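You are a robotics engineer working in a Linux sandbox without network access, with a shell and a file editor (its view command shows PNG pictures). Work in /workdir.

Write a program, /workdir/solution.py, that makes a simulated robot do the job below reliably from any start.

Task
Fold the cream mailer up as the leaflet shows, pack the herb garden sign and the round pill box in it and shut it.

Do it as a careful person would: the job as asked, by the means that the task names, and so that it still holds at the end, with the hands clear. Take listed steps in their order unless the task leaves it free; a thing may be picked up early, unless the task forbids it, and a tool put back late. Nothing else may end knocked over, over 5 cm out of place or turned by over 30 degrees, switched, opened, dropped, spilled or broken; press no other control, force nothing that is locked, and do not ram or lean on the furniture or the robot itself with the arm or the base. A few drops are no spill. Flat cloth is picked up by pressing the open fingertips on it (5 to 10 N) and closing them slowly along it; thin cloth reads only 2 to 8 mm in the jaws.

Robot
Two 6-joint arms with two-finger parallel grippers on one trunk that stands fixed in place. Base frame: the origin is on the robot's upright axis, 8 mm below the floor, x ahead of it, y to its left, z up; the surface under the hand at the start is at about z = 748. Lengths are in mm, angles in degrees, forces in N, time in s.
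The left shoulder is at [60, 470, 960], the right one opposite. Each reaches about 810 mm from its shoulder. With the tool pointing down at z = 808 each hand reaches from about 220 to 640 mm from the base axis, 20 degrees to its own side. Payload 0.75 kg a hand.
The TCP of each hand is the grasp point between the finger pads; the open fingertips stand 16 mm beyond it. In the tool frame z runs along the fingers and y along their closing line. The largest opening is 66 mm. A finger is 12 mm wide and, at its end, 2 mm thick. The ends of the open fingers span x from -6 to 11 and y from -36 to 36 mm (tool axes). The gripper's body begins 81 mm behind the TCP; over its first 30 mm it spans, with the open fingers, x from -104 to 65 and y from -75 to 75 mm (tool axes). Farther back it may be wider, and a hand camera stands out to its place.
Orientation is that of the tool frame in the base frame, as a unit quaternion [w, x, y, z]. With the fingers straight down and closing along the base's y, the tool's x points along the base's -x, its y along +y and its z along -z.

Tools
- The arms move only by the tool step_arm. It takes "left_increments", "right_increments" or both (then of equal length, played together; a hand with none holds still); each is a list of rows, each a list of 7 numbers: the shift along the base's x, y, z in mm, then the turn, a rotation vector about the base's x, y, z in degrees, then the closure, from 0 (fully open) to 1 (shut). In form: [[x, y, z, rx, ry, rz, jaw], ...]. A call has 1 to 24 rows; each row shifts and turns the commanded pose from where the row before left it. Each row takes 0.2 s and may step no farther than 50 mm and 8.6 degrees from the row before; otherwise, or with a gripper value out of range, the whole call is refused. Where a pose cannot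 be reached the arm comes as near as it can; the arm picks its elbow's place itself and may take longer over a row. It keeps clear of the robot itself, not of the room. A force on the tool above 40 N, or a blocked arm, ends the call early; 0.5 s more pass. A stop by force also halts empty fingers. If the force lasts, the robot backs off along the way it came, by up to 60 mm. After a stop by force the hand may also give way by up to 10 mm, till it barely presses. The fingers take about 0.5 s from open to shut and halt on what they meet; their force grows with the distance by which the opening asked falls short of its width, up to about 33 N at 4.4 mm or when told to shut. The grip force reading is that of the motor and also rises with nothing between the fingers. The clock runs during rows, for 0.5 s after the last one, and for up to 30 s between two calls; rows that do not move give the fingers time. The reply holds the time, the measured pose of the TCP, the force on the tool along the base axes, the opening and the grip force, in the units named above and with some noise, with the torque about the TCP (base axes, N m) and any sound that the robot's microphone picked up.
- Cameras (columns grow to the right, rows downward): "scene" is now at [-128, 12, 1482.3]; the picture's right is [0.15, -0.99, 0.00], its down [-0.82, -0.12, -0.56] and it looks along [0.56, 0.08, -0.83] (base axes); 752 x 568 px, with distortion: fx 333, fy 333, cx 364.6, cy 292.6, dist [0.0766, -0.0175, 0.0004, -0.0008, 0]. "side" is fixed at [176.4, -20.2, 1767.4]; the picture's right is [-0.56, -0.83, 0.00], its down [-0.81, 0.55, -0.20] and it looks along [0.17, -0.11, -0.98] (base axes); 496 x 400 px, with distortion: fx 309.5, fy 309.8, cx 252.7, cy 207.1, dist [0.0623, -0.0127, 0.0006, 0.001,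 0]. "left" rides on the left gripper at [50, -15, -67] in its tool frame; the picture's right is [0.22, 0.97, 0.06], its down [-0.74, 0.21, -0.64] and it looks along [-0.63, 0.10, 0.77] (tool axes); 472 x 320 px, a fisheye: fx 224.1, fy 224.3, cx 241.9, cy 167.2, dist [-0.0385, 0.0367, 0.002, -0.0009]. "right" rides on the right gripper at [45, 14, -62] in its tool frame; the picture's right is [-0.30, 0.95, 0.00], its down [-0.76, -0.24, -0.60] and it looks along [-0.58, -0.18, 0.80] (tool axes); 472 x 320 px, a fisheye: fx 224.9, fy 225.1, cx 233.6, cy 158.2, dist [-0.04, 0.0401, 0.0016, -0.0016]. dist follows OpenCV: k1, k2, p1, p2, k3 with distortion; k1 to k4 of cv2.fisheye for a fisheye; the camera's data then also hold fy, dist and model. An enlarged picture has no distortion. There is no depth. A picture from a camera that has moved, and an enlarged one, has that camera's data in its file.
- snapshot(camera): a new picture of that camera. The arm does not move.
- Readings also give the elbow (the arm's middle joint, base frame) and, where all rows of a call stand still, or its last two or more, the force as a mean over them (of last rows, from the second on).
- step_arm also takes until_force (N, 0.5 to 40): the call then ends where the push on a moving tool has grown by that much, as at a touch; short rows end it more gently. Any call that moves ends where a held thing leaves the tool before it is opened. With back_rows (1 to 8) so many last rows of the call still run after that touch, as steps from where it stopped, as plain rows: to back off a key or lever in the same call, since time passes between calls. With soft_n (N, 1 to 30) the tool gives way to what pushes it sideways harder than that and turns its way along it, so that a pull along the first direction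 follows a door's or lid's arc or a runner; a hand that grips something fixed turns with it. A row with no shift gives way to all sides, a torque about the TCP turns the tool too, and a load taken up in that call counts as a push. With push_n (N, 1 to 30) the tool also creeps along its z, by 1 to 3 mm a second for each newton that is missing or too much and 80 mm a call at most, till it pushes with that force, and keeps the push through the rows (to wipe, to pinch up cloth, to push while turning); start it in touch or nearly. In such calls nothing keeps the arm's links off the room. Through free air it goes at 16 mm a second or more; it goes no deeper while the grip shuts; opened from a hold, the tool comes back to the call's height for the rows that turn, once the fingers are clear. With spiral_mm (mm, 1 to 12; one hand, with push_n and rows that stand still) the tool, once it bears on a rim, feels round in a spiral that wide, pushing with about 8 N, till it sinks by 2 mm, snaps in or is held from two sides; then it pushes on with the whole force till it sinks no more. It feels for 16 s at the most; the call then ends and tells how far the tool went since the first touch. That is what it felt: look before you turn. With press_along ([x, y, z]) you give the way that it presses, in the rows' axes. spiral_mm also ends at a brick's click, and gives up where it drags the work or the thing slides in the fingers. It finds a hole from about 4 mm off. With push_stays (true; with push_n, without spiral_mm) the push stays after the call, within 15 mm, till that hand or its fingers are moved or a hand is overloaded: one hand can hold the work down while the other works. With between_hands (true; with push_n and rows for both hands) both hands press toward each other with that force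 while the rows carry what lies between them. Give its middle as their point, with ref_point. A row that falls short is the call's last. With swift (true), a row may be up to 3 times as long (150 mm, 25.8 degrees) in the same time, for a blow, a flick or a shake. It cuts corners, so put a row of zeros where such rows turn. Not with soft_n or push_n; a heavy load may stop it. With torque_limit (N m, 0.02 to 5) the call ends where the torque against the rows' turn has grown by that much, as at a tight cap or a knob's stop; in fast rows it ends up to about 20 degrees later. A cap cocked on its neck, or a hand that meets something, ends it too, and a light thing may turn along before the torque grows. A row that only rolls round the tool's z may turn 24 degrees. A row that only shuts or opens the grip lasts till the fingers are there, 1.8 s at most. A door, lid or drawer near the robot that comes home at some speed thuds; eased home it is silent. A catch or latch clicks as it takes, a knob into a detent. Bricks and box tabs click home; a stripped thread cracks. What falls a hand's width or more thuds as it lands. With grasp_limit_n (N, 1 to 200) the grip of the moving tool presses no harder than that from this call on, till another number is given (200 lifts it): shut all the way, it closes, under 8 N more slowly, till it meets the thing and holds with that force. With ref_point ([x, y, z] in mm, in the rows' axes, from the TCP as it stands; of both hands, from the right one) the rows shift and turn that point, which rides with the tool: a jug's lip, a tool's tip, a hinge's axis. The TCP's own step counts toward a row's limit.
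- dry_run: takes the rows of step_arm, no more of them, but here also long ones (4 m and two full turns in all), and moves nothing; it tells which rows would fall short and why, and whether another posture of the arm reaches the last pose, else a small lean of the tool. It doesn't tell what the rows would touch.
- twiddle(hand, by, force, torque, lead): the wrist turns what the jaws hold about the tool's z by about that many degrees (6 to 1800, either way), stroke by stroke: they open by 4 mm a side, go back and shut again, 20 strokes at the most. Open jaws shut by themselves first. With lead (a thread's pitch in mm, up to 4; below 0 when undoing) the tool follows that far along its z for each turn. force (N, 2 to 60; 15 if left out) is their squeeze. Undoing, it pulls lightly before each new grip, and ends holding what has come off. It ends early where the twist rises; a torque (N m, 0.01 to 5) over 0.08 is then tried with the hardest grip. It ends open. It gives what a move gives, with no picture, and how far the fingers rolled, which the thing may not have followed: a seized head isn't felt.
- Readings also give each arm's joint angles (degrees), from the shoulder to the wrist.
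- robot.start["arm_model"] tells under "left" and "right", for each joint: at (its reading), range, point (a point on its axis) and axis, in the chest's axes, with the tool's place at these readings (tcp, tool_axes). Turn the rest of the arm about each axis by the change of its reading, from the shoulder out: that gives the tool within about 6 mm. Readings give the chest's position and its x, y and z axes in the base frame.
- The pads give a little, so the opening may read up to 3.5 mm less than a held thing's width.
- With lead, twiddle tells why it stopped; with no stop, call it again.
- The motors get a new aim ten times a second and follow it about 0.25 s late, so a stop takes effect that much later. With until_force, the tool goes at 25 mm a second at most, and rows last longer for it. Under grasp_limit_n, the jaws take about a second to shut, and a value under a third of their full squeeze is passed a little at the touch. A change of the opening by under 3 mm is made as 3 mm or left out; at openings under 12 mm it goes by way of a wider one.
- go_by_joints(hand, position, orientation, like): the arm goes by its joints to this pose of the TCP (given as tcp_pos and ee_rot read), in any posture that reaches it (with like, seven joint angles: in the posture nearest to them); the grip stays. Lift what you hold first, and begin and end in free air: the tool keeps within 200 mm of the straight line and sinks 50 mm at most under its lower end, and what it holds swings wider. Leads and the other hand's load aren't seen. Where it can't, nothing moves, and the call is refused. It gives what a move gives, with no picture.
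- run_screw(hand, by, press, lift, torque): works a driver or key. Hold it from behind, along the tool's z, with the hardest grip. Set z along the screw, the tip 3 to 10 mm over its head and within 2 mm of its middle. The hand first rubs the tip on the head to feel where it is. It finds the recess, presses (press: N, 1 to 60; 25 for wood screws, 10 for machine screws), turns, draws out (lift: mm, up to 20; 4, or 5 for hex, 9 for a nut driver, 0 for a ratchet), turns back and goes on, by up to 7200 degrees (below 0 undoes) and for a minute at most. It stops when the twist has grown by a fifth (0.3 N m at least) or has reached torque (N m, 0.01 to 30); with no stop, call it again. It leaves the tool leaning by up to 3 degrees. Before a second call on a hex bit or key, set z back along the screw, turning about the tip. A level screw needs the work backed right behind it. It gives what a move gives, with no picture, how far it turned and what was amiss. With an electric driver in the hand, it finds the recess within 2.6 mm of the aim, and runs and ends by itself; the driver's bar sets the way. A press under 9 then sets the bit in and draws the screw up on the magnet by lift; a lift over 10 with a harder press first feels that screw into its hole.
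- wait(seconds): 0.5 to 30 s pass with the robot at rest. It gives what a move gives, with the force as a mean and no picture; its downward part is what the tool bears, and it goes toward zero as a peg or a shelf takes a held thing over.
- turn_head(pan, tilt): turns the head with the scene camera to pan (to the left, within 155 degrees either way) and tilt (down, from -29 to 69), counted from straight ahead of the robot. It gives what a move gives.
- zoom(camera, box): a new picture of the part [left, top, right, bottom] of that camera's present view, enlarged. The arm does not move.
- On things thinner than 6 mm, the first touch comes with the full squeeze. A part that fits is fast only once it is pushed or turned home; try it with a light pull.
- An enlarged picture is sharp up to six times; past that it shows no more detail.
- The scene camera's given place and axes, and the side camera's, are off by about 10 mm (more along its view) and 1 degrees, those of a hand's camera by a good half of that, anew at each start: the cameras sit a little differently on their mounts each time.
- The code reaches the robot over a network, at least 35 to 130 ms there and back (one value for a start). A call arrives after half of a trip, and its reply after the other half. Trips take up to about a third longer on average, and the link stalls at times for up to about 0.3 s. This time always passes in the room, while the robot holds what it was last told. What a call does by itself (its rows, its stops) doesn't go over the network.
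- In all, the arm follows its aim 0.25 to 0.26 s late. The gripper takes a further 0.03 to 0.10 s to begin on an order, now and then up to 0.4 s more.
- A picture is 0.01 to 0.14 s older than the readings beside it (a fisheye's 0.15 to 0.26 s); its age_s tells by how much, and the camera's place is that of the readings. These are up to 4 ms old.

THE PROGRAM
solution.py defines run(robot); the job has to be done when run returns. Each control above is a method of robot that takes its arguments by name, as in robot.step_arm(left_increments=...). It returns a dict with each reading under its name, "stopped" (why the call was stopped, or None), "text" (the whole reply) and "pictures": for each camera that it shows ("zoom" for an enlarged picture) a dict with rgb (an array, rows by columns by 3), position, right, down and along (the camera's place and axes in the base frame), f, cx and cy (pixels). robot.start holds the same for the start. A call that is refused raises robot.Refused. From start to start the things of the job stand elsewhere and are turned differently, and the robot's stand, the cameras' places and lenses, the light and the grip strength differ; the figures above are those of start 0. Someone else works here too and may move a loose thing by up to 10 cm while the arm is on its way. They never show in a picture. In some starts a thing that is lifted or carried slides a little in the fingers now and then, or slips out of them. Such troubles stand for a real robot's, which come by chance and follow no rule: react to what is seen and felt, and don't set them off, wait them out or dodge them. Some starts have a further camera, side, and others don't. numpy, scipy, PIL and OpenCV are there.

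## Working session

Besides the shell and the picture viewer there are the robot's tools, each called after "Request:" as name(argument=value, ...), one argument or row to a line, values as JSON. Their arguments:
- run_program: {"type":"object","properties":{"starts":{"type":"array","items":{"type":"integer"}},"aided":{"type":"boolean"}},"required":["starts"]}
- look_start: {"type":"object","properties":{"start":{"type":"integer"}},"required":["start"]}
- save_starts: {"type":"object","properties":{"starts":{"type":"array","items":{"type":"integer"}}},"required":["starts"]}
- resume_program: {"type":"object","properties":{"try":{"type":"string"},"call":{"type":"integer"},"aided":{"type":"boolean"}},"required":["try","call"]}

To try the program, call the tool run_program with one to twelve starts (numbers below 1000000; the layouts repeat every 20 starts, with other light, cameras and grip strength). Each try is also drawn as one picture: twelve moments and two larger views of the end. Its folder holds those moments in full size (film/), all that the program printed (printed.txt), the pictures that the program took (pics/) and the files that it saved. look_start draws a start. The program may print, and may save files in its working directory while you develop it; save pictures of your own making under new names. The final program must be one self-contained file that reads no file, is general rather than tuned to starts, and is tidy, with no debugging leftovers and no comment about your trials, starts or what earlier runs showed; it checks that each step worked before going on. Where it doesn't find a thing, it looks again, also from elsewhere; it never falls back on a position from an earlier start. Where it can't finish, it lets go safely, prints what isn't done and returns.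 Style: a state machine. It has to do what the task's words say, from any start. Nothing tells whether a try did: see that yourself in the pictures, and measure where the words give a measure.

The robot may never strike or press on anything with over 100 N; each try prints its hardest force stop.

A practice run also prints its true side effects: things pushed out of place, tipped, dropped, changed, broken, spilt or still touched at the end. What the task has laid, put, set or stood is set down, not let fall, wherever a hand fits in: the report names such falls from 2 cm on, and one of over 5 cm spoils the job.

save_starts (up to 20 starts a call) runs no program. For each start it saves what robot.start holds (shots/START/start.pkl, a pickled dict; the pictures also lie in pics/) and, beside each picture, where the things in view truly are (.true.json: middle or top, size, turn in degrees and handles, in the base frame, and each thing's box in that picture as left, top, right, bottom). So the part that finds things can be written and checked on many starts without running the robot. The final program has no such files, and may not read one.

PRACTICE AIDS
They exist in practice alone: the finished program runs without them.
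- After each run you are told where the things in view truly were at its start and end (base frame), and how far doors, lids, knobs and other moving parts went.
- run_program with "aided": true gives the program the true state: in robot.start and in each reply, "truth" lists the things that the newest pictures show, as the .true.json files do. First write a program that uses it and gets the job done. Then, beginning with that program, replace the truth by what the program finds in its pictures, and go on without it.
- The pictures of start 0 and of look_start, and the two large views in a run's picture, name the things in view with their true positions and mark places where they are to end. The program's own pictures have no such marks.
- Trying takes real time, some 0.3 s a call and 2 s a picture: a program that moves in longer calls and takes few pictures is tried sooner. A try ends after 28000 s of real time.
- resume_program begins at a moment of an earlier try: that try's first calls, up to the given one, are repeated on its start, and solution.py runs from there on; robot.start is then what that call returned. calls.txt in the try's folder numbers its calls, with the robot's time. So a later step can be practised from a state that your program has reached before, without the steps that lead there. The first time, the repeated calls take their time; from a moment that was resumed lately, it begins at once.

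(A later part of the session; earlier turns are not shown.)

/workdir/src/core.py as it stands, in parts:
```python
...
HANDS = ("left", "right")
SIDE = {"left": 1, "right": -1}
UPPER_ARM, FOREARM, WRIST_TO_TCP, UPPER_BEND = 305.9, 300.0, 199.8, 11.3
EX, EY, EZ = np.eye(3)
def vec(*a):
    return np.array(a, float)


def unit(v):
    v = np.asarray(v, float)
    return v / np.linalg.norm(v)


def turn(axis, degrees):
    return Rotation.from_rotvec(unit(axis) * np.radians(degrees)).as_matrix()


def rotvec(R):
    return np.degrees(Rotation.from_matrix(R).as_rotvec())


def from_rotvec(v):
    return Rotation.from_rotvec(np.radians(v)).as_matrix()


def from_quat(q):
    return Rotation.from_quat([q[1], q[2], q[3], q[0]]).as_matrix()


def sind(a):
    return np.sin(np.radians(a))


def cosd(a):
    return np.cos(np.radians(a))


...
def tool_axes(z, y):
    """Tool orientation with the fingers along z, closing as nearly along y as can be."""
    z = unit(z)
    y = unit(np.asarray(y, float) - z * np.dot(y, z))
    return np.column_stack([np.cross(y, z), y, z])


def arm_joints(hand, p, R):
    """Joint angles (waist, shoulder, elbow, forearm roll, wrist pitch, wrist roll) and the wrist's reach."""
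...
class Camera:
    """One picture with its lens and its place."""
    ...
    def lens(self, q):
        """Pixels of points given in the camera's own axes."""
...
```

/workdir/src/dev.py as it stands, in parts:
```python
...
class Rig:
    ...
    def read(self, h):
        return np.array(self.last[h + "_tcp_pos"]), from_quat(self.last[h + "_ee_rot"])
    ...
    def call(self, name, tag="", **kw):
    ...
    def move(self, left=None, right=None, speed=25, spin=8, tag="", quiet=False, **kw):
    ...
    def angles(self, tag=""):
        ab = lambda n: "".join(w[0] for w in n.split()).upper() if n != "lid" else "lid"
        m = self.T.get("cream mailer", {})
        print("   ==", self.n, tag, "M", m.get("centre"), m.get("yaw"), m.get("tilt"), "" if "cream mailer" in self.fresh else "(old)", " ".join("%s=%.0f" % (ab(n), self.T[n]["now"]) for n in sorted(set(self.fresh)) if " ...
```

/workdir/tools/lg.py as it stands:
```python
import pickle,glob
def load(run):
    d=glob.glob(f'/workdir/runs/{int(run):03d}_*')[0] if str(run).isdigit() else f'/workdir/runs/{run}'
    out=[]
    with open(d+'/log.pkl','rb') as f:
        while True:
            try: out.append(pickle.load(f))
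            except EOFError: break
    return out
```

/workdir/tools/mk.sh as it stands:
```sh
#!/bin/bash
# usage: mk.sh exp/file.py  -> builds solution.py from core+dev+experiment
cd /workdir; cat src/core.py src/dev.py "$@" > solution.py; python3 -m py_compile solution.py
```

```bash
cd /workdir
cat >> src/dev.py <<'E'

import builtins
def print(*a, **k):
    with open("out.txt", "a") as f: builtins.print(*a, file=f, **k)
E
cat > src/model.py <<'E'


# ----------------------------------------------------------------------------
# The mailer's die-cut. Its own frame: origin on the table under the middle of
# the floor, x toward the lid, y to the left, z up.
# ----------------------------------------------------------------------------

CARD = 2.8
MID = CARD / 2


def mailer_panels():
    """name: (parent, a point of the crease, the crease's axis, outline when flat)."""
    def both(half):
        return half + [(x, -y) for x, y in reversed(half)]

    notch = [(-115 + 11.3 * cosd(a), 11.3 * sind(a)) for a in (90, 60, 30, 10)]
    panels = {
        "floor": (None, (0, 0), EX, both([(-54, 88.2), (54, 88.2)])),
        "front": ("floor", (-54, 0), EY, both([(-54, 85), (-115, 85)] + notch)),
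        "back": ("floor", (54, 0), -EY, both([(54, 85), (115, 85)])),
        "lid": ("back", (115, 0), -EY, both([(115, 77.2), (220, 77.2)])),
        "tuck": ("lid", (220, 0), -EY, both([(220, 71.8), (254, 71.8), (261, 70.3), (267.6, 65.8), (271.7, 59.5), (273, 52)])),
    }
    ear = [(57.5, 85), (57.5, 130), (61.5, 134), (97, 134), (111.2, 109.3), (112.7, 85)]
    wing = [(118, 77.2), (119.5, 85.5), (122.5, 92.5), (129, 102.3), (138.5, 111.6), (151.2, 121), (162.2, 128.1),
            (194.8, 128.1), (213.2, 77.2)]
    for hand, s in SIDE.items():
        for name, parent, y0, outline in (
                ("front ear", "front", 85, [(-x, y) for x, y in ear]),
                ("back ear", "back", 85, ear),
                ("wing", "lid", 77.2, wing),
                ("outer", "floor", 88.2, [(-54, 88.2), (-55.5, 94), (-55.5, 149.2), (55.5, 149.2), (55.5, 94), (54, 88.2)]),
                ("top", hand + " outer", 149.2, [(-51.3, 149.2), (-51.2, 156), (51.2, 156), (51.3, 149.2)]),
                ("inner", hand + " top", 156, [(-51.2, 156), (-48.3, 213.7), (48.3, 213.7), (51.2, 156)])):
            panels[hand + " " + name] = (parent, (0, s * y0), s * EX, [(x, s * y) for x, y in outline])
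    return {name: (parent, vec(*point, MID), axis, np.array(outline, float))
            for name, (parent, point, axis, outline) in panels.items()}


PANELS = mailer_panels()
SLOTS = [np.array([(a * 17.2, b * 79), (a * 40, b * 79), (a * 40, b * 83.7), (a * 17.2, b * 83.7)])
         for a in (1, -1) for b in (1, -1)]


def folded(angles):
    """For each panel the (R, t) that takes its flat points to where they lie at these crease angles."""
    placed = {}
    for name, (parent, point, axis, _) in PANELS.items():
        R0, t0 = placed.get(parent, (np.eye(3), np.zeros(3)))
        R = turn(axis, angles.get(name, 0.0))
        placed[name] = (R0 @ R, R0 @ (point - R @ point) + t0)
    return placed


def edge_samples(outline, step):
    """Points along a closed outline, each with its outward normal."""
    points, normals = [], []
    area = np.sum(outline[:, 0] * np.roll(outline[:, 1], -1) - outline[:, 1] * np.roll(outline[:, 0], -1))
    for a, b in zip(outline, np.roll(outline, -1, 0)):
        n = max(1, int(round(np.linalg.norm(b - a) / step)))
        d = unit(b - a) * np.sign(area)
        for i in range(n):
            points.append(a + (b - a) * (i + 0.5) / n)
            normals.append((d[1], -d[0]))
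    return np.array(points), np.array(normals)


def inside(outline, point, margin=0.0):
    return cv2.pointPolygonTest(outline.astype(np.float32), (float(point[0]), float(point[1])), True) > -margin


def blank_rim():
    """The flat blank's rim and its slots: points on the top face and their outward normals."""
    rim = []
    for name, (_, _, _, outline) in PANELS.items():
        for p, n in zip(*edge_samples(outline, 4.0)):
            at_tab = abs(p[1]) > 212 and 15 < abs(p[0]) < 41
            if not at_tab and not any(inside(o[3], p + n * d) for o in PANELS.values() for d in (1, 4, 7)):
                rim.append((*p, CARD, *n, 0))
    for slot in SLOTS:
        rim += [(*p, CARD, *-n, 0) for p, n in zip(*edge_samples(slot, 4.0))]
    rim = np.array(rim)
    return rim[:, :3], rim[:, 3:]


RIM, RIM_NORMAL = blank_rim()
E
cat > tmp/pnp.py <<'E'
import sys; sys.path[:0]=['/workdir/tools']
exec(open('/workdir/src/core.py').read()); exec(open('/workdir/src/model.py').read())
from lg import load; from mont import mont
import pickle
np.set_printoptions(precision=1,suppress=True,linewidth=200)
def match(cam,g,P,N,Rc,pc,rng,lo):
    uv=cam.lens((P-pc)@Rc); T=np.cross(EZ,N); t=cam.lens((P+T-pc)@Rc)-uv; n=cam.lens((P+N-pc)@Rc)-uv
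    t/=np.linalg.norm(t,axis=1,keepdims=True); m=np.c_[t[:,1],-t[:,0]]; m*=np.sign((m*n).sum(1))[:,None]
    H,W=g.shape; ok=(uv[:,0]>4)&(uv[:,0]<W-5)&(uv[:,1]>4)&(uv[:,1]<H-5)
    s=np.arange(-rng-3,rng+3.1,0.5); q=uv[:,None]+m[:,None]*s[None,:,None]
    prof=ndimage.map_coordinates(g,[q[...,1],q[...,0]],order=1,mode='nearest')
    d=prof[:,:-4]-prof[:,4:]; s2=s[2:-2]
    k=np.argmax(d[:,4:-4],1)+4; i=np.arange(len(k))
    a,b,c=d[i,k-1],d[i,k],d[i,k+1]; off=s2[k]+0.25*np.clip((a-c)/(a-2*b+c-1e-9),-1,1)
    ok&=(b>25)&(prof[i,k+8]>lo)&(prof[i,k-3]>0.7*np.percentile(g,98))
    return ok,uv+m*off[:,None],m
def pnp(cam,C,M,Rc,pc):
    g=cv2.GaussianBlur(cam.rgb[:,:,0].astype(np.float32),(0,0),0.7)
    P=C+RIM@M.T; N=RIM_NORMAL@M.T
    for rng,w in [(35,1),(25,1),(15,.5),(8,.1),(4,.02),(3,.02)]:
        ok,e,m=match(cam,g,P,N,Rc,pc,rng,35)
        def f(x): return np.r_[((cam.lens((P[ok]-pc-x[:3])@(from_rotvec(x[3:])@Rc))-e[ok])*m[ok]).sum(1),w*x[:3]*rng/3]
        r=least_squares(f,np.zeros(6),loss='cauchy',f_scale=rng/6); pc=pc+r.x[:3]; Rc=from_rotvec(r.x[3:])@Rc
    return Rc,pc,(abs(r.fun[:-3])<1).sum(),np.median(abs(r.fun[:-3]))
if __name__=='__main__':
  out={}
  for run in ['005_start6','005_start16','005_start3']:
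    L=load(run); T={t['name']:t for r in L for t in r.get('truth') or []}
    # precise pose from all pivots
    nm={'left inner wall':(0,186.1),'right inner wall':(0,-186.1),'left wall top':(0,152.7),'right wall top':(0,-152.7),'left outer wall':(0,119),'right outer wall':(0,-119),'back wall':(84.6,0),'front wall':(-84.4,0),'lid':(167.6,0),'left lid wing':(167.7,99.5),'right lid wing':(167.7,-99.5),'left back ear':(83,108.7),'right back ear':(83,-108.7),'left front ear':(-83,108.7),'right front ear':(-83,-108.7)}
    A=np.array([v for k,v in nm.items() if 'cream mailer '+k in T]); B=np.array([T['cream mailer '+k]['centre'][:2] for k in nm if 'cream mailer '+k in T])
    x=least_squares(lambda x:(A@turn(EZ,x[2])[:2,:2].T+x[:2]-B).ravel(),[300,0,0]).x
    m=T['cream mailer']; C=vec(x[0],x[1],(m['foot_top_z'][0]+m['foot_top_z'][1]+m['centre'][2])/3-1.4); M=turn(EZ,x[2]); print(run,C,x[2])
    D=[]; last={}
    for r in L:
        if not r.get('pictures'): continue
        k=list(r['pictures'])[0]; cam=Camera(r['pictures'][k])
        best=None
        for dR in [np.eye(3)]+([last[k]] if k in last else []):
            o=pnp(cam,C,M,cam.R@dR,cam.p)
            if best is None or o[2]>best[2]: best=o
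        Rc,pc,n,res=best
        if n>120: last[k]=cam.R.T@Rc
        if k=='zoom': print('scene',pc-cam.p,rotvec(Rc@cam.R.T),n,res); continue
        rd=r['reading']; D.append(dict(h=k,n=r['n'],tag=r['tag'],Rc=Rc,pc=pc,R0=cam.R,p0=cam.p,inl=n,res=res,p=np.array(rd[k+'_tcp_pos']),R=from_quat(rd[k+'_ee_rot']),q=np.array(rd[k+'_joint angles']),F=np.array(rd[k+'_contact_force']),T=np.array(rd[k+'_wrist_torque']),cmd=r['cmd'][k]))
        d=D[-1]
        if run.endswith('t6') and k=='left':
            dR=Rc@cam.R.T; pt=pc+dR@(d['p']-cam.p)
            print(k[0],r['n'],r['tag'],n,round(res,2),'true-read',pt-d['p'],rotvec(dR),'read-cmd',d['p']-d['cmd'][0])
    out[run]=D
  pickle.dump(out,open('/workdir/tmp/cal.pkl','wb'))
E
python3 tmp/pnp.py
```

```text
005_start6 [364.1  23.9 745.3] -0.8729520002810122
scene [  4.1  -1.6 -17.4] [-0.6  0.1  0.3] 415 0.24725761104416755
l 4 cal 299 0.17 true-read [9.1 2.6 2.7] [-1.9  0.5  2.9] read-cmd [-4.5  5.5  1.2]
l 6 step 270 0.19 true-read [10.5  1.3  1.9] [-2.   0.3  2.9] read-cmd [-3.4  3.7  2.3]
l 8 step 292 0.19 true-read [10.6  1.2  1.7] [-2.   0.3  2.8] read-cmd [-5.6  4.6 -5.4]
l 10 step 296 0.18 true-read [9.8 1.6 1.6] [-2.   0.4  2.8] read-cmd [-5.8 -0.3  2.2]
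l 12 step 285 0.18 true-read [11.4  2.1  1.9] [-2.   0.3  2.8] read-cmd [-0.3  2.3 -2.2]
l 14 step 293 0.18 true-read [10.1  0.4  1.7] [-1.9  0.3  2.7] read-cmd [-4.4 -0.9 -4.5]
l 16 step 292 0.18 true-read [10.6  1.5  1.7] [-1.9  0.4  2.9] read-cmd [-5.4  4.3 -3.6]
l 18 cal 272 0.19 true-read [ 8.1  2.4 -1. ] [-2.5  1.3  2.6] read-cmd [-7.3  4.  -9.6]
l 20 cal 242 0.15 true-read [ 2.8 -0.9 -0.6] [-1.7  1.8  2.5] read-cmd [ -2.6   7.8 -10.9]
l 22 cal 346 0.19 true-read [ 0.  -6.7  0.4] [-2.9  1.3  1.5] read-cmd [-5.1  4.2 -1.3]
l 24 cal 212 0.11 true-read [ 9.6 -2.3  6.5] [-2.   1.2  2. ] read-cmd [  0.4   1.6 -11.9]
l 26 step 210 0.13 true-read [ 8.8 -2.4  5.9] [-2.3  1.3  2.2] read-cmd [-0.4  2.  -7.1]
l 28 step 211 0.16 true-read [ 8.9 -2.7  5.3] [-2.3  1.3  2.2] read-cmd [ -1.4   3.  -12.9]
l 30 step 212 0.15 true-read [ 8.2 -2.7  5.7] [-2.4  1.3  2.1] read-cmd [-5.3  1.4 -7. ]
l 32 step 212 0.14 true-read [ 9.4 -2.6  6.4] [-2.3  1.3  2.1] read-cmd [  0.6   4.2 -12.2]
l 34 step 216 0.15 true-read [ 8.6 -3.1  5.9] [-2.3  1.2  2.2] read-cmd [ -3.9   1.1 -11.7]
l 36 step 215 0.15 true-read [ 9.2 -2.2  5.4] [-2.3  1.3  2.2] read-cmd [-2.   5.5 -6.9]
l 38 cal 237 0.15 true-read [ 9.4 -1.9  3.8] [-2.5  1.4  1.7] read-cmd [  0.7   2.7 -10.5]
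l 40 cal 348 0.17 true-read [ 4.8 -5.8  1.1] [-2.3  1.1  2.3] read-cmd [-1.8  0.4 -2.6]
l 42 cal 208 0.19 true-read [17.7  4.   3. ] [-1.2  0.   2.7] read-cmd [-1.7  2.9 -0.4]
l 44 cal 269 0.21 true-read [ 7.8 -2.7 -0.4] [-2.7  1.3  2.4] read-cmd [-2.6  4.5 -5.2]
l 46 step 256 0.17 true-read [ 8.  0. -0.] [-2.   1.3  2.2] read-cmd [-0.5  2.2  2.6]
l 48 step 263 0.19 true-read [ 8.2 -0.6  0.1] [-2.   1.3  2.1] read-cmd [-2.8  4.6 -5.7]
l 50 step 260 0.2 true-read [ 6.9 -0.4 -0.9] [-2.   1.3  2. ] read-cmd [-4.7  2.1  1. ]
l 52 step 260 0.21 true-read [ 8.3 -0.8  0.2] [-2.1  1.2  2.1] read-cmd [ 0.1  2.4 -2.7]
l 54 step 273 0.2 true-read [ 8.  -1.  -0.2] [-2.   1.2  2.1] read-cmd [-3.9 -0.2 -6.1]
l 56 step 276 0.21 true-read [ 8.  -0.2 -0.4] [-2.   1.3  2.1] read-cmd [-2.5  5.9 -3.2]
l 58 cal 202 0.27 true-read [ 6.6  7.4 -1.7] [-1.9  1.8  0.8] read-cmd [-1.2  4.5 -5.6]
l 60 cal 185 0.22 true-read [10.4  3.4 -1.2] [-2.1  1.4  2.2] read-cmd [ 0.6  2.4 -2. ]
l 62 cal 195 0.17 true-read [10.8  7.2  0.6] [-0.9  0.5  2. ] read-cmd [ -1.9   1.3 -10.2]
l 64 cal 147 0.19 true-read [ 6.5 -2.6 -1.1] [-2.8  1.6  1.2] read-cmd [-3.2  3.1 -2.6]
l 66 step 148 0.18 true-read [ 6.8 -2.4 -0.5] [-2.7  1.6  1. ] read-cmd [-2.6  2.4 -0.9]
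l 68 step 147 0.19 true-read [ 7.  -2.8 -0.5] [-2.6  1.6  1.1] read-cmd [-3.7  3.6 -9.3]
l 70 step 148 0.23 true-read [ 6.2 -3.  -1. ] [-2.7  1.7  0.9] read-cmd [-6.   0.7 -3.6]
l 72 step 151 0.18 true-read [ 7.1 -2.6 -0.1] [-2.6  1.6  1.1] read-cmd [ -2.2   4.  -13.5]
l 74 step 161 0.19 true-read [ 6.4 -3.3 -0.1] [-2.6  1.6  1.2] read-cmd [ -6.5   0.2 -16.8]
l 76 step 152 0.16 true-read [ 6.5 -2.6 -0.5] [-2.6  1.7  1.1] read-cmd [-2.7  5.4 -8. ]
l 78 cal 270 0.18 true-read [11.4  3.3  2.2] [-1.4  0.2  1.9] read-cmd [-2.6 -0.7 -7.4]
l 80 shut 230 0.18 true-read [10.4  4.3  2.1] [-1.7  0.5  2.6] read-cmd [-3.6  0.3 -7.1]
005_start16 [373.6  12.7 748.9] -25.51756533493851
scene [6.2 8.  1.1] [-0.7 -0.1 -1.2] 396 0.24090614915577196
005_start3 [374.2  67.7 742.3] 12.079323020968612
scene [  8.9   4.4 -21.4] [-0.3 -0.2 -0.3] 391 0.24371840323004354
```

```bash
cd /workdir; cat > tmp/fit.py <<'E'
exec(open('/workdir/src/core.py').read())
import pickle
np.set_printoptions(precision=2,suppress=True,linewidth=200)
out=pickle.load(open('tmp/cal.pkl','rb'))
def jac(h,p,R):
    q,_=arm_joints(h,p,R); S=vec(60,470*SIDE[h],960); W=turn(EZ,q[0]); y=W@EY
    el=S+W@turn(EY,q[1]+UPPER_BEND)@EZ*UPPER_ARM; F=W@turn(EY,q[1]+q[2]); w=p-R[:,2]*WRIST_TO_TCP
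    ax=np.array([EZ,y,y,F[:,2],F@turn(EZ,q[3])@EY,R[:,2]]); pt=np.array([S,S,el,w,w,w])
    return np.vstack([np.cross(ax,p-pt).T*np.pi/180,ax.T]),ax,pt,q
if __name__=='__main__':
 for run,DD in out.items():
  for h in HANDS:
    D=[d for d in DD if d['h']==h and d['inl']>130 and d['res']<0.3]
    for d in D:
        d['J'],ax,pt,d['qq']=jac(h,d['p'],d['R'])
        coms=[((pt[1]+pt[2])/2,0.9,1),((pt[2]+pt[3])/2,0.75,2),(d['p']-d['R'][:,2]*105-d['R'][:,0]*12,0.75,5)]
        d['tg']=np.array([sum(np.cross(c-pt[j],-EZ*9.81*m)@ax[j] for c,m,k in coms if j<=k) for j in range(6)])/1000
        d['tf']=d['J'][:3].T@d['F']*180/np.pi/1000+d['J'][3:].T@d['T']
    for name,use in [('mount+q',range(12)),('+base',range(15)),('+grav',range(21)),('+sgn',range(27)),('+fric',range(33)),('q+sgn',[*range(12),*range(21,27)]),('q+base+sgn',[*range(15),*range(21,27)])]:
        use=list(use)
        def f(u):
            x=np.zeros(33); x[use]=u; o=[]
            for d in D:
                e=d['J']@(x[6:12]+x[15:21]*d['tg']+x[21:27]*np.tanh(d['tg']/0.03)+x[27:33]*d['tf']); dR=from_rotvec(e[3:]); R=dR@d['R']; p=d['p']+e[:3]+x[12:15]
                # tool pose from camera
                Rm=from_rotvec(x[3:6])@d['R'].T@d['R0']; pm=d['R'].T@(d['p0']-d['p'])+x[:3]
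                Rt=d['Rc']@Rm.T; pt=d['pc']-Rt@pm
                o.append(np.r_[pt-p,3*rotvec(Rt@R.T)])
            return np.r_[np.ravel(o),x[:3]/8,x[3:6]/1,x[6:12]/5,x[12:15]/20,x[15:]/2]
        r=least_squares(f,np.zeros(len(use)),loss='soft_l1'); e=r.fun[:-33].reshape(-1,6)
        print(run[4:],h[0],len(D),name,'rms',np.sqrt((e**2).mean(0))/[1,1,1,3,3,3],r.x if name in('+fric','mount+q') else '')
E
python3 tmp/fit.py
```

```text
start6 l 39 mount+q rms [0.83 0.83 0.71 0.24 0.16 0.28] [-5.02  4.26 -0.51 -0.34 -0.42  0.12  1.31  0.04  0.38 -3.21 -0.5   0.92]
start6 l 39 +base rms [0.85 0.83 0.6  0.21 0.16 0.3 ] 
start6 l 39 +grav rms [0.8  0.83 0.55 0.21 0.17 0.28] 
start6 l 39 +sgn rms [0.8  0.82 0.55 0.21 0.17 0.29] 
start6 l 39 +fric rms [0.74 0.76 0.5  0.21 0.17 0.28] [-5.06  4.11  1.83 -0.42 -0.57  0.11  1.24 -0.19  0.33 -3.3  -0.71  0.9   1.99 -0.49  3.    0.    0.    0.19  1.23 -0.05 -0.25  0.   -0.03  0.05 -0.05  0.01  0.03  0.04 -0.01  0.08 -0.53 -0.08  0.34]
start6 l 39 q+sgn rms [0.83 0.84 0.71 0.24 0.16 0.28] 
start6 l 39 q+base+sgn rms [0.84 0.85 0.6  0.21 0.17 0.3 ] 
start6 r 39 mount+q rms [1.22 1.22 1.08 0.21 0.17 0.25] [ 9.24  2.81 -8.54 -0.84 -0.47  0.4   1.6  -0.31  0.21 -2.37 -1.88  2.83]
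start6 r 39 +base rms [1.   1.22 1.08 0.23 0.13 0.26] 
start6 r 39 +grav rms [0.88 1.09 1.05 0.19 0.14 0.26] 
start6 r 39 +sgn rms [0.86 1.07 1.08 0.18 0.11 0.24] 
start6 r 39 +fric rms [0.83 1.04 1.02 0.17 0.12 0.22] [ 8.88  2.9  -9.71 -0.82 -0.58  0.3   0.96  0.21 -0.61 -2.09 -1.94  2.07 -1.41  6.88 -2.39  0.   -0.19  0.71  1.36  0.26  0.18  0.    0.03 -0.1  -0.13 -0.21 -0.2   0.02  0.03  0.06 -0.74 -0.06  1.23]
start6 r 39 q+sgn rms [1.2  1.23 1.07 0.21 0.15 0.24] 
start6 r 39 q+base+sgn rms [0.96 1.26 1.08 0.21 0.12 0.23] 
start16 l 39 mount+q rms [0.99 1.05 0.62 0.26 0.21 0.29] [ 0.99 -2.72 -3.64 -0.29  0.04  0.06  0.37 -0.15  0.46 -1.34 -1.01 -1.54]
start16 l 39 +base rms [0.91 0.88 0.6  0.27 0.2  0.28] 
start16 l 39 +grav rms [0.88 0.9  0.56 0.26 0.22 0.27] 
start16 l 39 +sgn rms [0.88 0.88 0.58 0.24 0.22 0.25] 
start16 l 39 +fric rms [0.76 0.8  0.56 0.23 0.22 0.24] [ 0.79 -2.3  -4.49 -0.24 -0.06  0.09  0.73  0.24  0.05 -1.44 -0.14 -1.3  -2.81 -2.51  0.31  0.   -0.03  0.09  1.89  0.6   0.07  0.    0.04  0.01 -0.18 -0.88 -0.15  0.02 -0.02  0.07 -0.63  0.01  1.14]
start16 l 39 q+sgn rms [0.98 1.04 0.62 0.26 0.19 0.29] 
start16 l 39 q+base+sgn rms [0.9  0.87 0.6  0.27 0.2  0.28] 
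start16 r 39 mount+q rms [0.87 1.7  0.77 0.28 0.23 0.25] [-3.34 -0.    0.17 -0.14  0.04 -0.59  0.82  1.27 -1.68 -3.45  2.13 -1.38]
start16 r 39 +base rms [0.7  1.16 0.54 0.18 0.15 0.22] 
start16 r 39 +grav rms [0.67 1.07 0.5  0.17 0.14 0.22] 
start16 r 39 +sgn rms [0.66 1.05 0.5  0.18 0.14 0.22] 
start16 r 39 +fric rms [0.68 0.99 0.53 0.18 0.14 0.2 ] [-3.29  1.27  1.38  0.01 -0.1  -0.08  1.2   0.35 -0.57 -3.28  0.94 -1.91  9.09  2.75  1.83  0.   -0.05  0.41  0.61 -0.59  0.05 -0.    0.06 -0.09 -0.13  0.47 -0.09 -0.07 -0.02  0.02 -0.15  0.04  1.36]
start16 r 39 q+sgn rms [0.84 1.71 0.77 0.28 0.22 0.25] 
start16 r 39 q+base+sgn rms [0.7  1.15 0.54 0.18 0.14 0.22] 
start3 l 39 mount+q rms [0.81 1.16 0.56 0.2  0.15 0.24] [  7.32   3.36 -11.35  -0.04   0.31  -0.11   0.07  -0.35   0.67  -0.71  -1.49  -0.31]
start3 l 39 +base rms [0.72 0.94 0.5  0.21 0.1  0.24] 
start3 l 39 +grav rms [0.7  0.94 0.47 0.19 0.11 0.22] 
start3 l 39 +sgn rms [0.7  0.89 0.47 0.19 0.1  0.22] 
start3 l 39 +fric rms [0.62 0.86 0.44 0.19 0.12 0.22] [  7.     4.   -12.63  -0.     0.28  -0.13   0.45   0.1    0.02  -0.8   -1.36  -0.06  -3.31  -2.4   -0.18   0.    -0.03   0.14   2.    -0.14  -0.28   0.     0.02   0.    -0.2   -0.    -0.09  -0.02
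   0.02   0.03  -0.24   0.07   0.35]
start3 l 39 q+sgn rms [0.79 1.18 0.56 0.19 0.14 0.24] 
start3 l 39 q+base+sgn rms [0.71 0.94 0.5  0.21 0.1  0.24] 
start3 r 39 mount+q rms [1.08 1.37 0.75 0.24 0.26 0.28] [ 1.79 -0.6  -8.22 -0.47  0.46 -0.01  1.24  0.12 -0.13 -2.21 -1.53 -0.89]
start3 r 39 +base rms [1.03 1.37 0.74 0.25 0.25 0.28] 
start3 r 39 +grav rms [0.86 1.27 0.66 0.22 0.22 0.3 ] 
start3 r 39 +sgn rms [0.85 1.27 0.66 0.22 0.22 0.27] 
start3 r 39 +fric rms [0.83 1.19 0.6  0.23 0.21 0.24] [ 1.1  -1.04 -6.41 -0.38  0.19 -0.02  1.18  0.25 -1.62 -1.92 -1.02 -0.89  0.26  1.27 -2.11  0.   -0.11  0.71  1.89 -0.29 -0.03  0.    0.04 -0.25  0.14 -0.16 -0.34 -0.05  0.04  0.02  0.45  0.07  2.01]
start3 r 39 q+sgn rms [0.97 1.4  0.73 0.25 0.25 0.25] 
start3 r 39 q+base+sgn rms [0.95 1.38 0.73 0.25 0.25 0.25] 
```

```bash
cd /workdir; cat > tmp/fit2.py <<'E'
exec(open('/workdir/tmp/fit.py').read().split("if __name__")[0])
for run,DD in out.items():
  for h in HANDS:
    D=[d for d in DD if d['h']==h]
    E=[];TF=[];TG=[];prev=None
    for d in D:
        J,ax,pt,q=jac(h,d['p'],d['R']); qc,_=arm_joints(h,np.array(d['cmd'][0]),np.array(d['cmd'][1]))
        coms=[((pt[1]+pt[2])/2,0.9,1),((pt[2]+pt[3])/2,0.75,2),(d['p']-d['R'][:,2]*105-d['R'][:,0]*12,0.75,5)]
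        tg=np.array([sum(np.cross(c-pt[j],-EZ*9.81*m)@ax[j] for c,m,k in coms if j<=k) for j in range(6)])/1000
        tf=J[:3].T@d['F']*180/np.pi/1000+J[3:].T@d['T']
        E.append(q-qc);TF.append(tf);TG.append(tg)
        if run.endswith('t6') and h=='right' and len(E)<22: print(d['tag'],(q-qc),'dq',np.round(q-prev if prev is not None else 0*q,1),'tf',tf,'tg',tg[1:5])
        prev=q
    E,TF,TG=map(np.array,(E,TF,TG))
    print(run,h)
    for j in range(6):
        A=np.c_[TF[:,j],TG[:,j],np.ones(len(E))]; x=np.linalg.lstsq(A,E[:,j],rcond=None)[0]; print('  ',j,x,'res %.2f'%np.std(A@x-E[:,j]),'range',np.percentile(E[:,j],[5,95]),np.percentile(TF[:,j],[10,90]))
E
python3 tmp/fit2.py
```

```text
005_start6 left
   0 [0.28 0.   0.45] res 0.24 range [0.   0.82] [-0.49  0.35]
   1 [ 0.29  0.3  -1.6 ] res 0.79 range [-0.71  2.01] [-0.21  0.73]
   2 [ 0.53 -1.69  5.09] res 0.73 range [-1.52  1.34] [-1.07  1.13]
   3 [-0.4   3.48 -1.61] res 0.50 range [-1.85 -0.22] [-0.12  0.14]
   4 [-0.32 -2.42  1.41] res 1.07 range [-0.61  2.68] [-0.74  0.86]
   5 [ 5.59 -5.04  0.95] res 0.54 range [0.   2.12] [-0.05  0.05]
cal [-0.84 -0.82  1.43  2.08  0.32 -1.8 ] dq [ 0.  0.  0. -0.  0. -0.] tf [-0.3   0.05  1.15 -0.03  0.75  0.06] tg [7.45 3.15 0.   0.26]
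step [-0.85 -0.65  0.83  2.16  0.76 -2.06] dq [-0.   0.9 -0.3  0.  -0.6 -0.2] tf [-0.43 -0.03  0.78 -0.03  0.57  0.07] tg [7.49 3.13 0.   0.26]
step [-0.81  0.08  1.2   2.04  0.34 -1.94] dq [ 0.  -0.   0.1 -0.1  0.7  0. ] tf [-0.42  0.78  1.06 -0.05  0.47  0.05] tg [7.48 3.12 0.   0.25]
step [-0.13 -0.58  1.31  1.85  0.4  -1.62] dq [-0.1  0.  -1.2  0.1  0.6 -0.7] tf [-0.    0.81  1.46  0.01  0.75  0.03] tg [7.52 3.16 0.   0.26]
step [-0.62  0.08  0.24  1.9   0.57 -2.06] dq [ 0.3 -0.   0.2 -0.3 -0.4  0.6] tf [-0.34 -0.62 -0.94 -0.12 -0.41 -0.04] tg [7.52 3.16 0.   0.26]
step [-0.81 -0.65  1.38  2.02  0.25 -2.37] dq [ 0.3  0.5 -1.2  0.   0.8  0.1] tf [-0.33  0.93  2.15 -0.1   1.21 -0.05] tg [7.57 3.17 0.   0.26]
step [-0.42  0.61  0.3   2.06  0.55 -2.04] dq [-0.1  0.   1.2  0.1 -0.8 -0.1] tf [-0.38  0.03 -1.26 -0.07 -0.83  0.01] tg [7.53 3.13 0.   0.25]
cal [-0.43  0.5  -1.05 -0.84  3.22  1.15] dq [-29.   -2.4  -2.5  31.2   6.  -96.1] tf [ 0.6   0.51  1.42 -0.07  0.86  0.04] tg [ 7.43  3.2  -0.32  0.09]
cal [-0.51 -1.41  3.17  0.62 -1.63 -1.38] dq [ 14.6   8.3  -6.5 -25.4   1.1 145.2] tf [-0.03  0.85  1.78 -0.07  1.04 -0.06] tg [7.92 3.15 0.02 0.18]
cal [-0.18  0.41  0.95  0.71 -0.05 -0.59] dq [ -7.5 -14.3  28.   28.1 -17.3 -31.1] tf [ 0.08  0.33 -0.9   0.16 -0.53  0.01] tg [ 6.59  2.81 -0.13  0.17]
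cal [-0.79 -0.01 -0.19  0.89  2.87 -0.55] dq [ 12.6   4.6 -11.4 -14.3   8.6 -98.6] tf [ 0.31 -0.02  1.23  0.03  0.81  0.04] tg [ 7.07  2.94 -0.2   0.13]
step [-0.79 -0.03 -0.47  0.75  3.06 -0.77] dq [-0.   0.8 -0.   0.2 -0.9 -0.7] tf [ 0.06 -0.35  0.21 -0.03  0.29 -0.02] tg [ 7.11  2.92 -0.2   0.13]
step [-0.77  0.81 -0.24  0.86  2.74 -1.19] dq [ 0.  -0.  -0.  -0.3  0.7  0.1] tf [ 0.27  0.31  0.73 -0.02  0.39 -0.03] tg [ 7.1   2.91 -0.2   0.12]
step [-0.26  0.05 -0.13  0.98  2.75 -0.72] dq [-0.3  0.  -1.4  0.1  0.9 -0.1] tf [-0.02  0.05  1.19 -0.04  0.74  0.07] tg [ 7.15  2.96 -0.2   0.12]
step [-0.75  0.84 -1.34  0.8   3.1  -1.17] dq [ 0.3 -0.   0.3 -0.2 -0.5  0.2] tf [-0.52  0.14 -0.74 -0.09 -0.57 -0.04] tg [ 7.14  2.95 -0.2   0.13]
step [-0.88  0.   -0.09  1.01  2.7  -1.37] dq [ 0.5  0.2 -0.6 -0.3  0.3  0.9] tf [-0.09  0.13  1.43 -0.13  0.86  0.02] tg [ 7.17  2.97 -0.2   0.13]
step [-0.32  1.07 -1.3   0.74  3.09 -0.73] dq [-0.   0.   0.7  0.2 -0.3 -0.5] tf [-0.11 -0.13 -1.01  0.05 -0.6   0.01] tg [ 7.15  2.94 -0.2   0.13]
cal [-0.54  1.77 -1.54  1.87  2.91 -2.16] dq [ -6.9  -3.4   1.3 -12.9  -2.8   6.2] tf [ 0.14  0.68 -0.42 -0.01 -0.45 -0.06] tg [ 7.01  3.05 -0.11  0.21]
cal [-0.05 -0.78  2.28  0.49 -0.95 -0.88] dq [  2.8  24.1 -43.2  -4.1  35.5 101.3] tf [ 0.36  0.89  1.98  0.08  1.59 -0.04] tg [8.69 3.32 0.02 0.08]
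cal [-0.4   1.92 -1.03  0.26  2.1   0.1 ] dq [ -7.8 -13.3  26.2  35.3 -39.9 -79.5] tf [-0.44  0.47 -0.7   0.05 -0.63  0.04] tg [ 8.1   3.41 -0.27  0.26]
cal [-0.88  0.77 -0.16  2.51  0.8  -3.25] dq [  6.5 -12.4  29.7 -25.1  -6.6  43.8] tf [-0.25  0.17 -1.14 -0.02 -0.68 -0.01] tg [ 6.57  2.73 -0.06  0.27]
005_start6 right
   0 [ 0.29  0.   -0.58] res 0.33 range [-0.99  0.06] [-0.43  0.27]
   1 [-0.13 -0.35  2.84] res 0.66 range [-0.78  1.42] [-0.29  0.82]
   2 [ 0.48 -0.46  1.37] res 0.92 range [-1.47  1.52] [-1.15  1.44]
   3 [-0.2   5.42  2.12] res 0.72 range [0.25 2.73] [-0.09  0.06]
   4 [-0.08  0.33  1.29] res 1.36 range [-0.69  3.09] [-0.68  0.86]
   5 [ 3.54  8.55 -1.62] res 1.04 range [-3.37  0.08] [-0.04  0.04]
005_start16 left
   0 [0.06 0.   0.35] res 0.25 range [-0.07  0.71] [-0.4   0.45]
   1 [ 0.22  0.09 -0.11] res 0.74 range [-0.43  1.87] [-0.35  0.87]
   2 [ 0.54 -0.37  1.35] res 0.74 range [-1.33  1.48] [-1.18  1.32]
   3 [-2.83  4.74 -1.79] res 0.62 range [-2.17  0.23] [-0.1   0.14]
   4 [-0.49 -1.63  1.17] res 1.10 range [-0.31  2.72] [-0.8   0.85]
   5 [ 1.46 -6.49  0.92] res 0.75 range [-0.43  2.17] [-0.04  0.03]
005_start16 right
   0 [ 0.1   0.   -0.46] res 0.33 range [-1.02  0.04] [-0.31  0.31]
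   1 [0.08 0.02 0.53] res 0.79 range [-0.63  2.14] [-0.3   0.78]
   2 [ 0.48  0.35 -1.58] res 1.07 range [-2.15  1.55] [-1.05  1.47]
   3 [0.15 2.92 1.56] res 0.66 range [-0.06  2.18] [-0.2   0.16]
   4 [-0.43 -8.75  3.26] res 1.06 range [-0.68  3.26] [-0.67  0.93]
   5 [ 7.33 -5.27 -0.9 ] res 0.85 range [-2.13  0.57] [-0.05  0.04]
005_start3 left
   0 [0.34 0.   0.43] res 0.34 range [-0.33  0.99] [-0.42  0.29]
   1 [ 0.47  0.12 -0.7 ] res 0.69 range [-0.85  1.42] [-0.51  0.7 ]
   2 [ 0.71 -0.69  2.83] res 0.71 range [-0.79  2.37] [-1.07  1.18]
   3 [-2.36  1.02 -1.96] res 0.93 range [-3.15 -0.52] [-0.15  0.16]
   4 [-0.7  -1.81  0.49] res 1.17 range [-1.35  2.53] [-0.64  0.65]
   5 [  5.06 -18.58   1.41] res 0.87 range [0.45 3.17] [-0.05  0.05]
005_start3 right
   0 [-0.16  0.   -0.3 ] res 0.34 range [-0.82  0.31] [-0.25  0.43]
   1 [-0.22 -0.38  3.61] res 0.80 range [-1.07  1.89] [-0.33  0.81]
   2 [ 0.27 -0.55  2.35] res 1.25 range [-1.48  2.95] [-1.19  1.51]
   3 [ 1.55 -2.84  0.81] res 0.98 range [-0.36  2.53] [-0.11  0.08]
   4 [ 0.27  1.91 -0.24] res 1.45 range [-1.57  2.67] [-0.82  1.1 ]
   5 [ 8.34 25.19 -1.07] res 0.90 range [-2.58  0.45] [-0.05  0.04]
```

```bash
cd /workdir
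cat > exp/e3.py <<'E'

def run(robot):
    g=Rig(robot)
    D=tool_axes(-EZ,EY)
    RL=turn(EX,-35)@turn(EZ,-90)@D; RR=turn(EX,35)@D
    g.move(left=[([350,110,820],RL,0)],right=[([350,-110,820],RR,0)],speed=30,tag='go')
    def st(d,n=1,tag='',rows=1):
        d=np.array(d,float)
        for i in range(n): g.move(left=[(g.cmd['left'][0]+d*[1,-1,1],None,0)],right=[(g.cmd['right'][0]+d,None,0)],speed=max(1e-9,np.linalg.norm(d))/rows,tag=tag)
    st([0,0,0],2,'zero')
    for i in range(4): st([0,0,0.1*(-1)**i],1,'tiny',8)
    for ax in (EZ,EX,EY):
        st(-ax*1.5,12,'m'); st(ax*1.5,12,'p')
    for rows in (2,5,20):
        for ax in (EZ,EX,EY):
            st(-ax*30,1,'M%d'%rows,rows); st(0*ax,1,'zero'); st(ax*30,1,'P%d'%rows,rows)
    g.call('wait',seconds=3); st([0,0,0],1,'zero')
E
tools/mk.sh exp/e3.py
```

```text
(no output)
```

Request:
run_program(
  starts=[6],
)

```text
start 6: the program ran to its end; ended at 126 s after 108 calls; force stops 0; side effects: none; picture: runs/006_start6/film.png
truly, at the start (base frame, mm): cream mailer middle [364.0, 24.0, 747.0], turned -91.0 degrees; herb garden sign middle [541.0, -395.0, 753.0], turned -17.0 degrees; cream mailer inside top [368.0, 24.0, 748.0], turned -91.0 degrees; round pill box middle [308.0, 338.0, 753.0], turned 50.0 degrees; cream mailer left wall top middle [366.0, 177.0, 747.0], turned to 0.0 degrees (shut 90.0, open 0.0); cream mailer left outer wall middle [366.0, 143.0, 747.0], turned to -0.0 degrees (shut 90.0, open 0.0); cream mailer left inner wall middle [367.0, 210.0, 747.0], turned to 0.0 degrees (shut 90.0, open 0.0); cream mailer left back ear middle [449.0, 131.0, 747.0], turned to 0.0 degrees (shut 90.0, open 0.0); cream mailer left front ear middle [283.0, 134.0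, 747.0], turned to -0.0 degrees (shut 90.0, open 0.0); cream mailer left lid wing middle [533.0, 121.0, 747.0], turned to 0.0 degrees (shut 90.0, open 0.0); cream mailer back wall middle [449.0, 23.0, 747.0], turned to -0.0 degrees (shut 90.0, open 0.0); cream mailer front wall middle [280.0, 25.0, 747.0], turned to 0.0 degrees (shut 90.0, open 0.0); cream mailer lid middle [532.0, 21.0, 747.0], turned to -0.0 degrees (shut 90.0, open 0.0); cream mailer right front ear middle [279.0, -84.0, 747.0], turned to -0.0 degrees (shut 90.0, open 0.0); cream mailer right outer wall middle [362.0, -95.0, 747.0], turned to -0.0 degrees (shut 90.0, open 0.0); cream mailer right wall top middle [362.0, -129.0, 747.0], turned to 0.0 degrees (shut 90.0, open 0.0)
truly, at the end (base frame, mm): cream mailer middle [364.0, 24.0, 747.0], turned -91.0 degrees; herb garden sign middle [541.0, -395.0, 753.0], turned -17.0 degrees; cream mailer inside top [368.0, 24.0, 748.0], turned -91.0 degrees; round pill box middle [308.0, 338.0, 753.0], turned 50.0 degrees; cream mailer right wall top middle [362.0, -129.0, 747.0], turned to 0.0 degrees (shut 90.0, open 0.0); cream mailer right outer wall middle [362.0, -95.0, 747.0], turned to -0.0 degrees (shut 90.0, open 0.0); cream mailer left outer wall middle [366.0, 143.0, 747.0], turned to -0.0 degrees (shut 90.0, open 0.0); cream mailer right inner wall middle [361.0, -162.0, 747.0], turned to 0.0 degrees (shut 90.0, open 0.0); cream mailer left wall top middle [366.0, 177.0, 747.0], turned to 0.0 degrees (shut 90.0, open 0.0); cream mailer right front ear middle [279.0, -84.0, 747.0], turned to -0.0 degrees (shut 90.0, open 0.0); cream mailer left front ear middle [283.0, 134.0, 747.0], turned to -0.0 degrees (shut 90.0, open 0.0); cream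 mailer left inner wall middle [367.0, 210.0, 747.0], turned to 0.0 degrees (shut 90.0, open 0.0); cream mailer left back ear middle [449.0, 131.0, 747.0], turned to 0.0 degrees (shut 90.0, open 0.0); cream mailer right back ear middle [446.0, -86.0, 747.0], turned to 0.0 degrees (shut 90.0, open 0.0); cream mailer front wall middle [280.0, 25.0, 747.0], turned to 0.0 degrees (shut 90.0, open 0.0); cream mailer back wall middle [449.0, 23.0, 747.0], turned to -0.0 degrees (shut 90.0, open 0.0)
truly, parts that move: cream mailer left wall top turns from 90 (shut) to 0 (open) degrees: 0 at the start, 0 to 0 on the way, 0 at the end; cream mailer left outer wall turns from 90 (shut) to 0 (open) degrees: -0 at the start, -0 to -0 on the way, -0 at the end; cream mailer left inner wall turns from 90 (shut) to 0 (open) degrees: 0 at the start, 0 to 0 on the way, 0 at the end; cream mailer left back ear turns from 90 (shut) to 0 (open) degrees: 0 at the start, 0 to 0 on the way, 0 at the end; cream mailer left front ear turns from 90 (shut) to 0 (open) degrees: -0 at the start, -0 to -0 on the way, -0 at the end; cream mailer left lid wing turns from 90 (shut) to 0 (open) degrees: 0 at the start, 0 to 0 on the way, 0 at the end; cream mailer back wall turns from 90 (shut) to 0 (open) degrees: -0 at the start, -0 to -0 on the way, -0 at the end; cream mailer front wall turns from 90 (shut) to 0 (open) degrees: 0 at the start, 0 to 0 on the way, 0 at the end
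```

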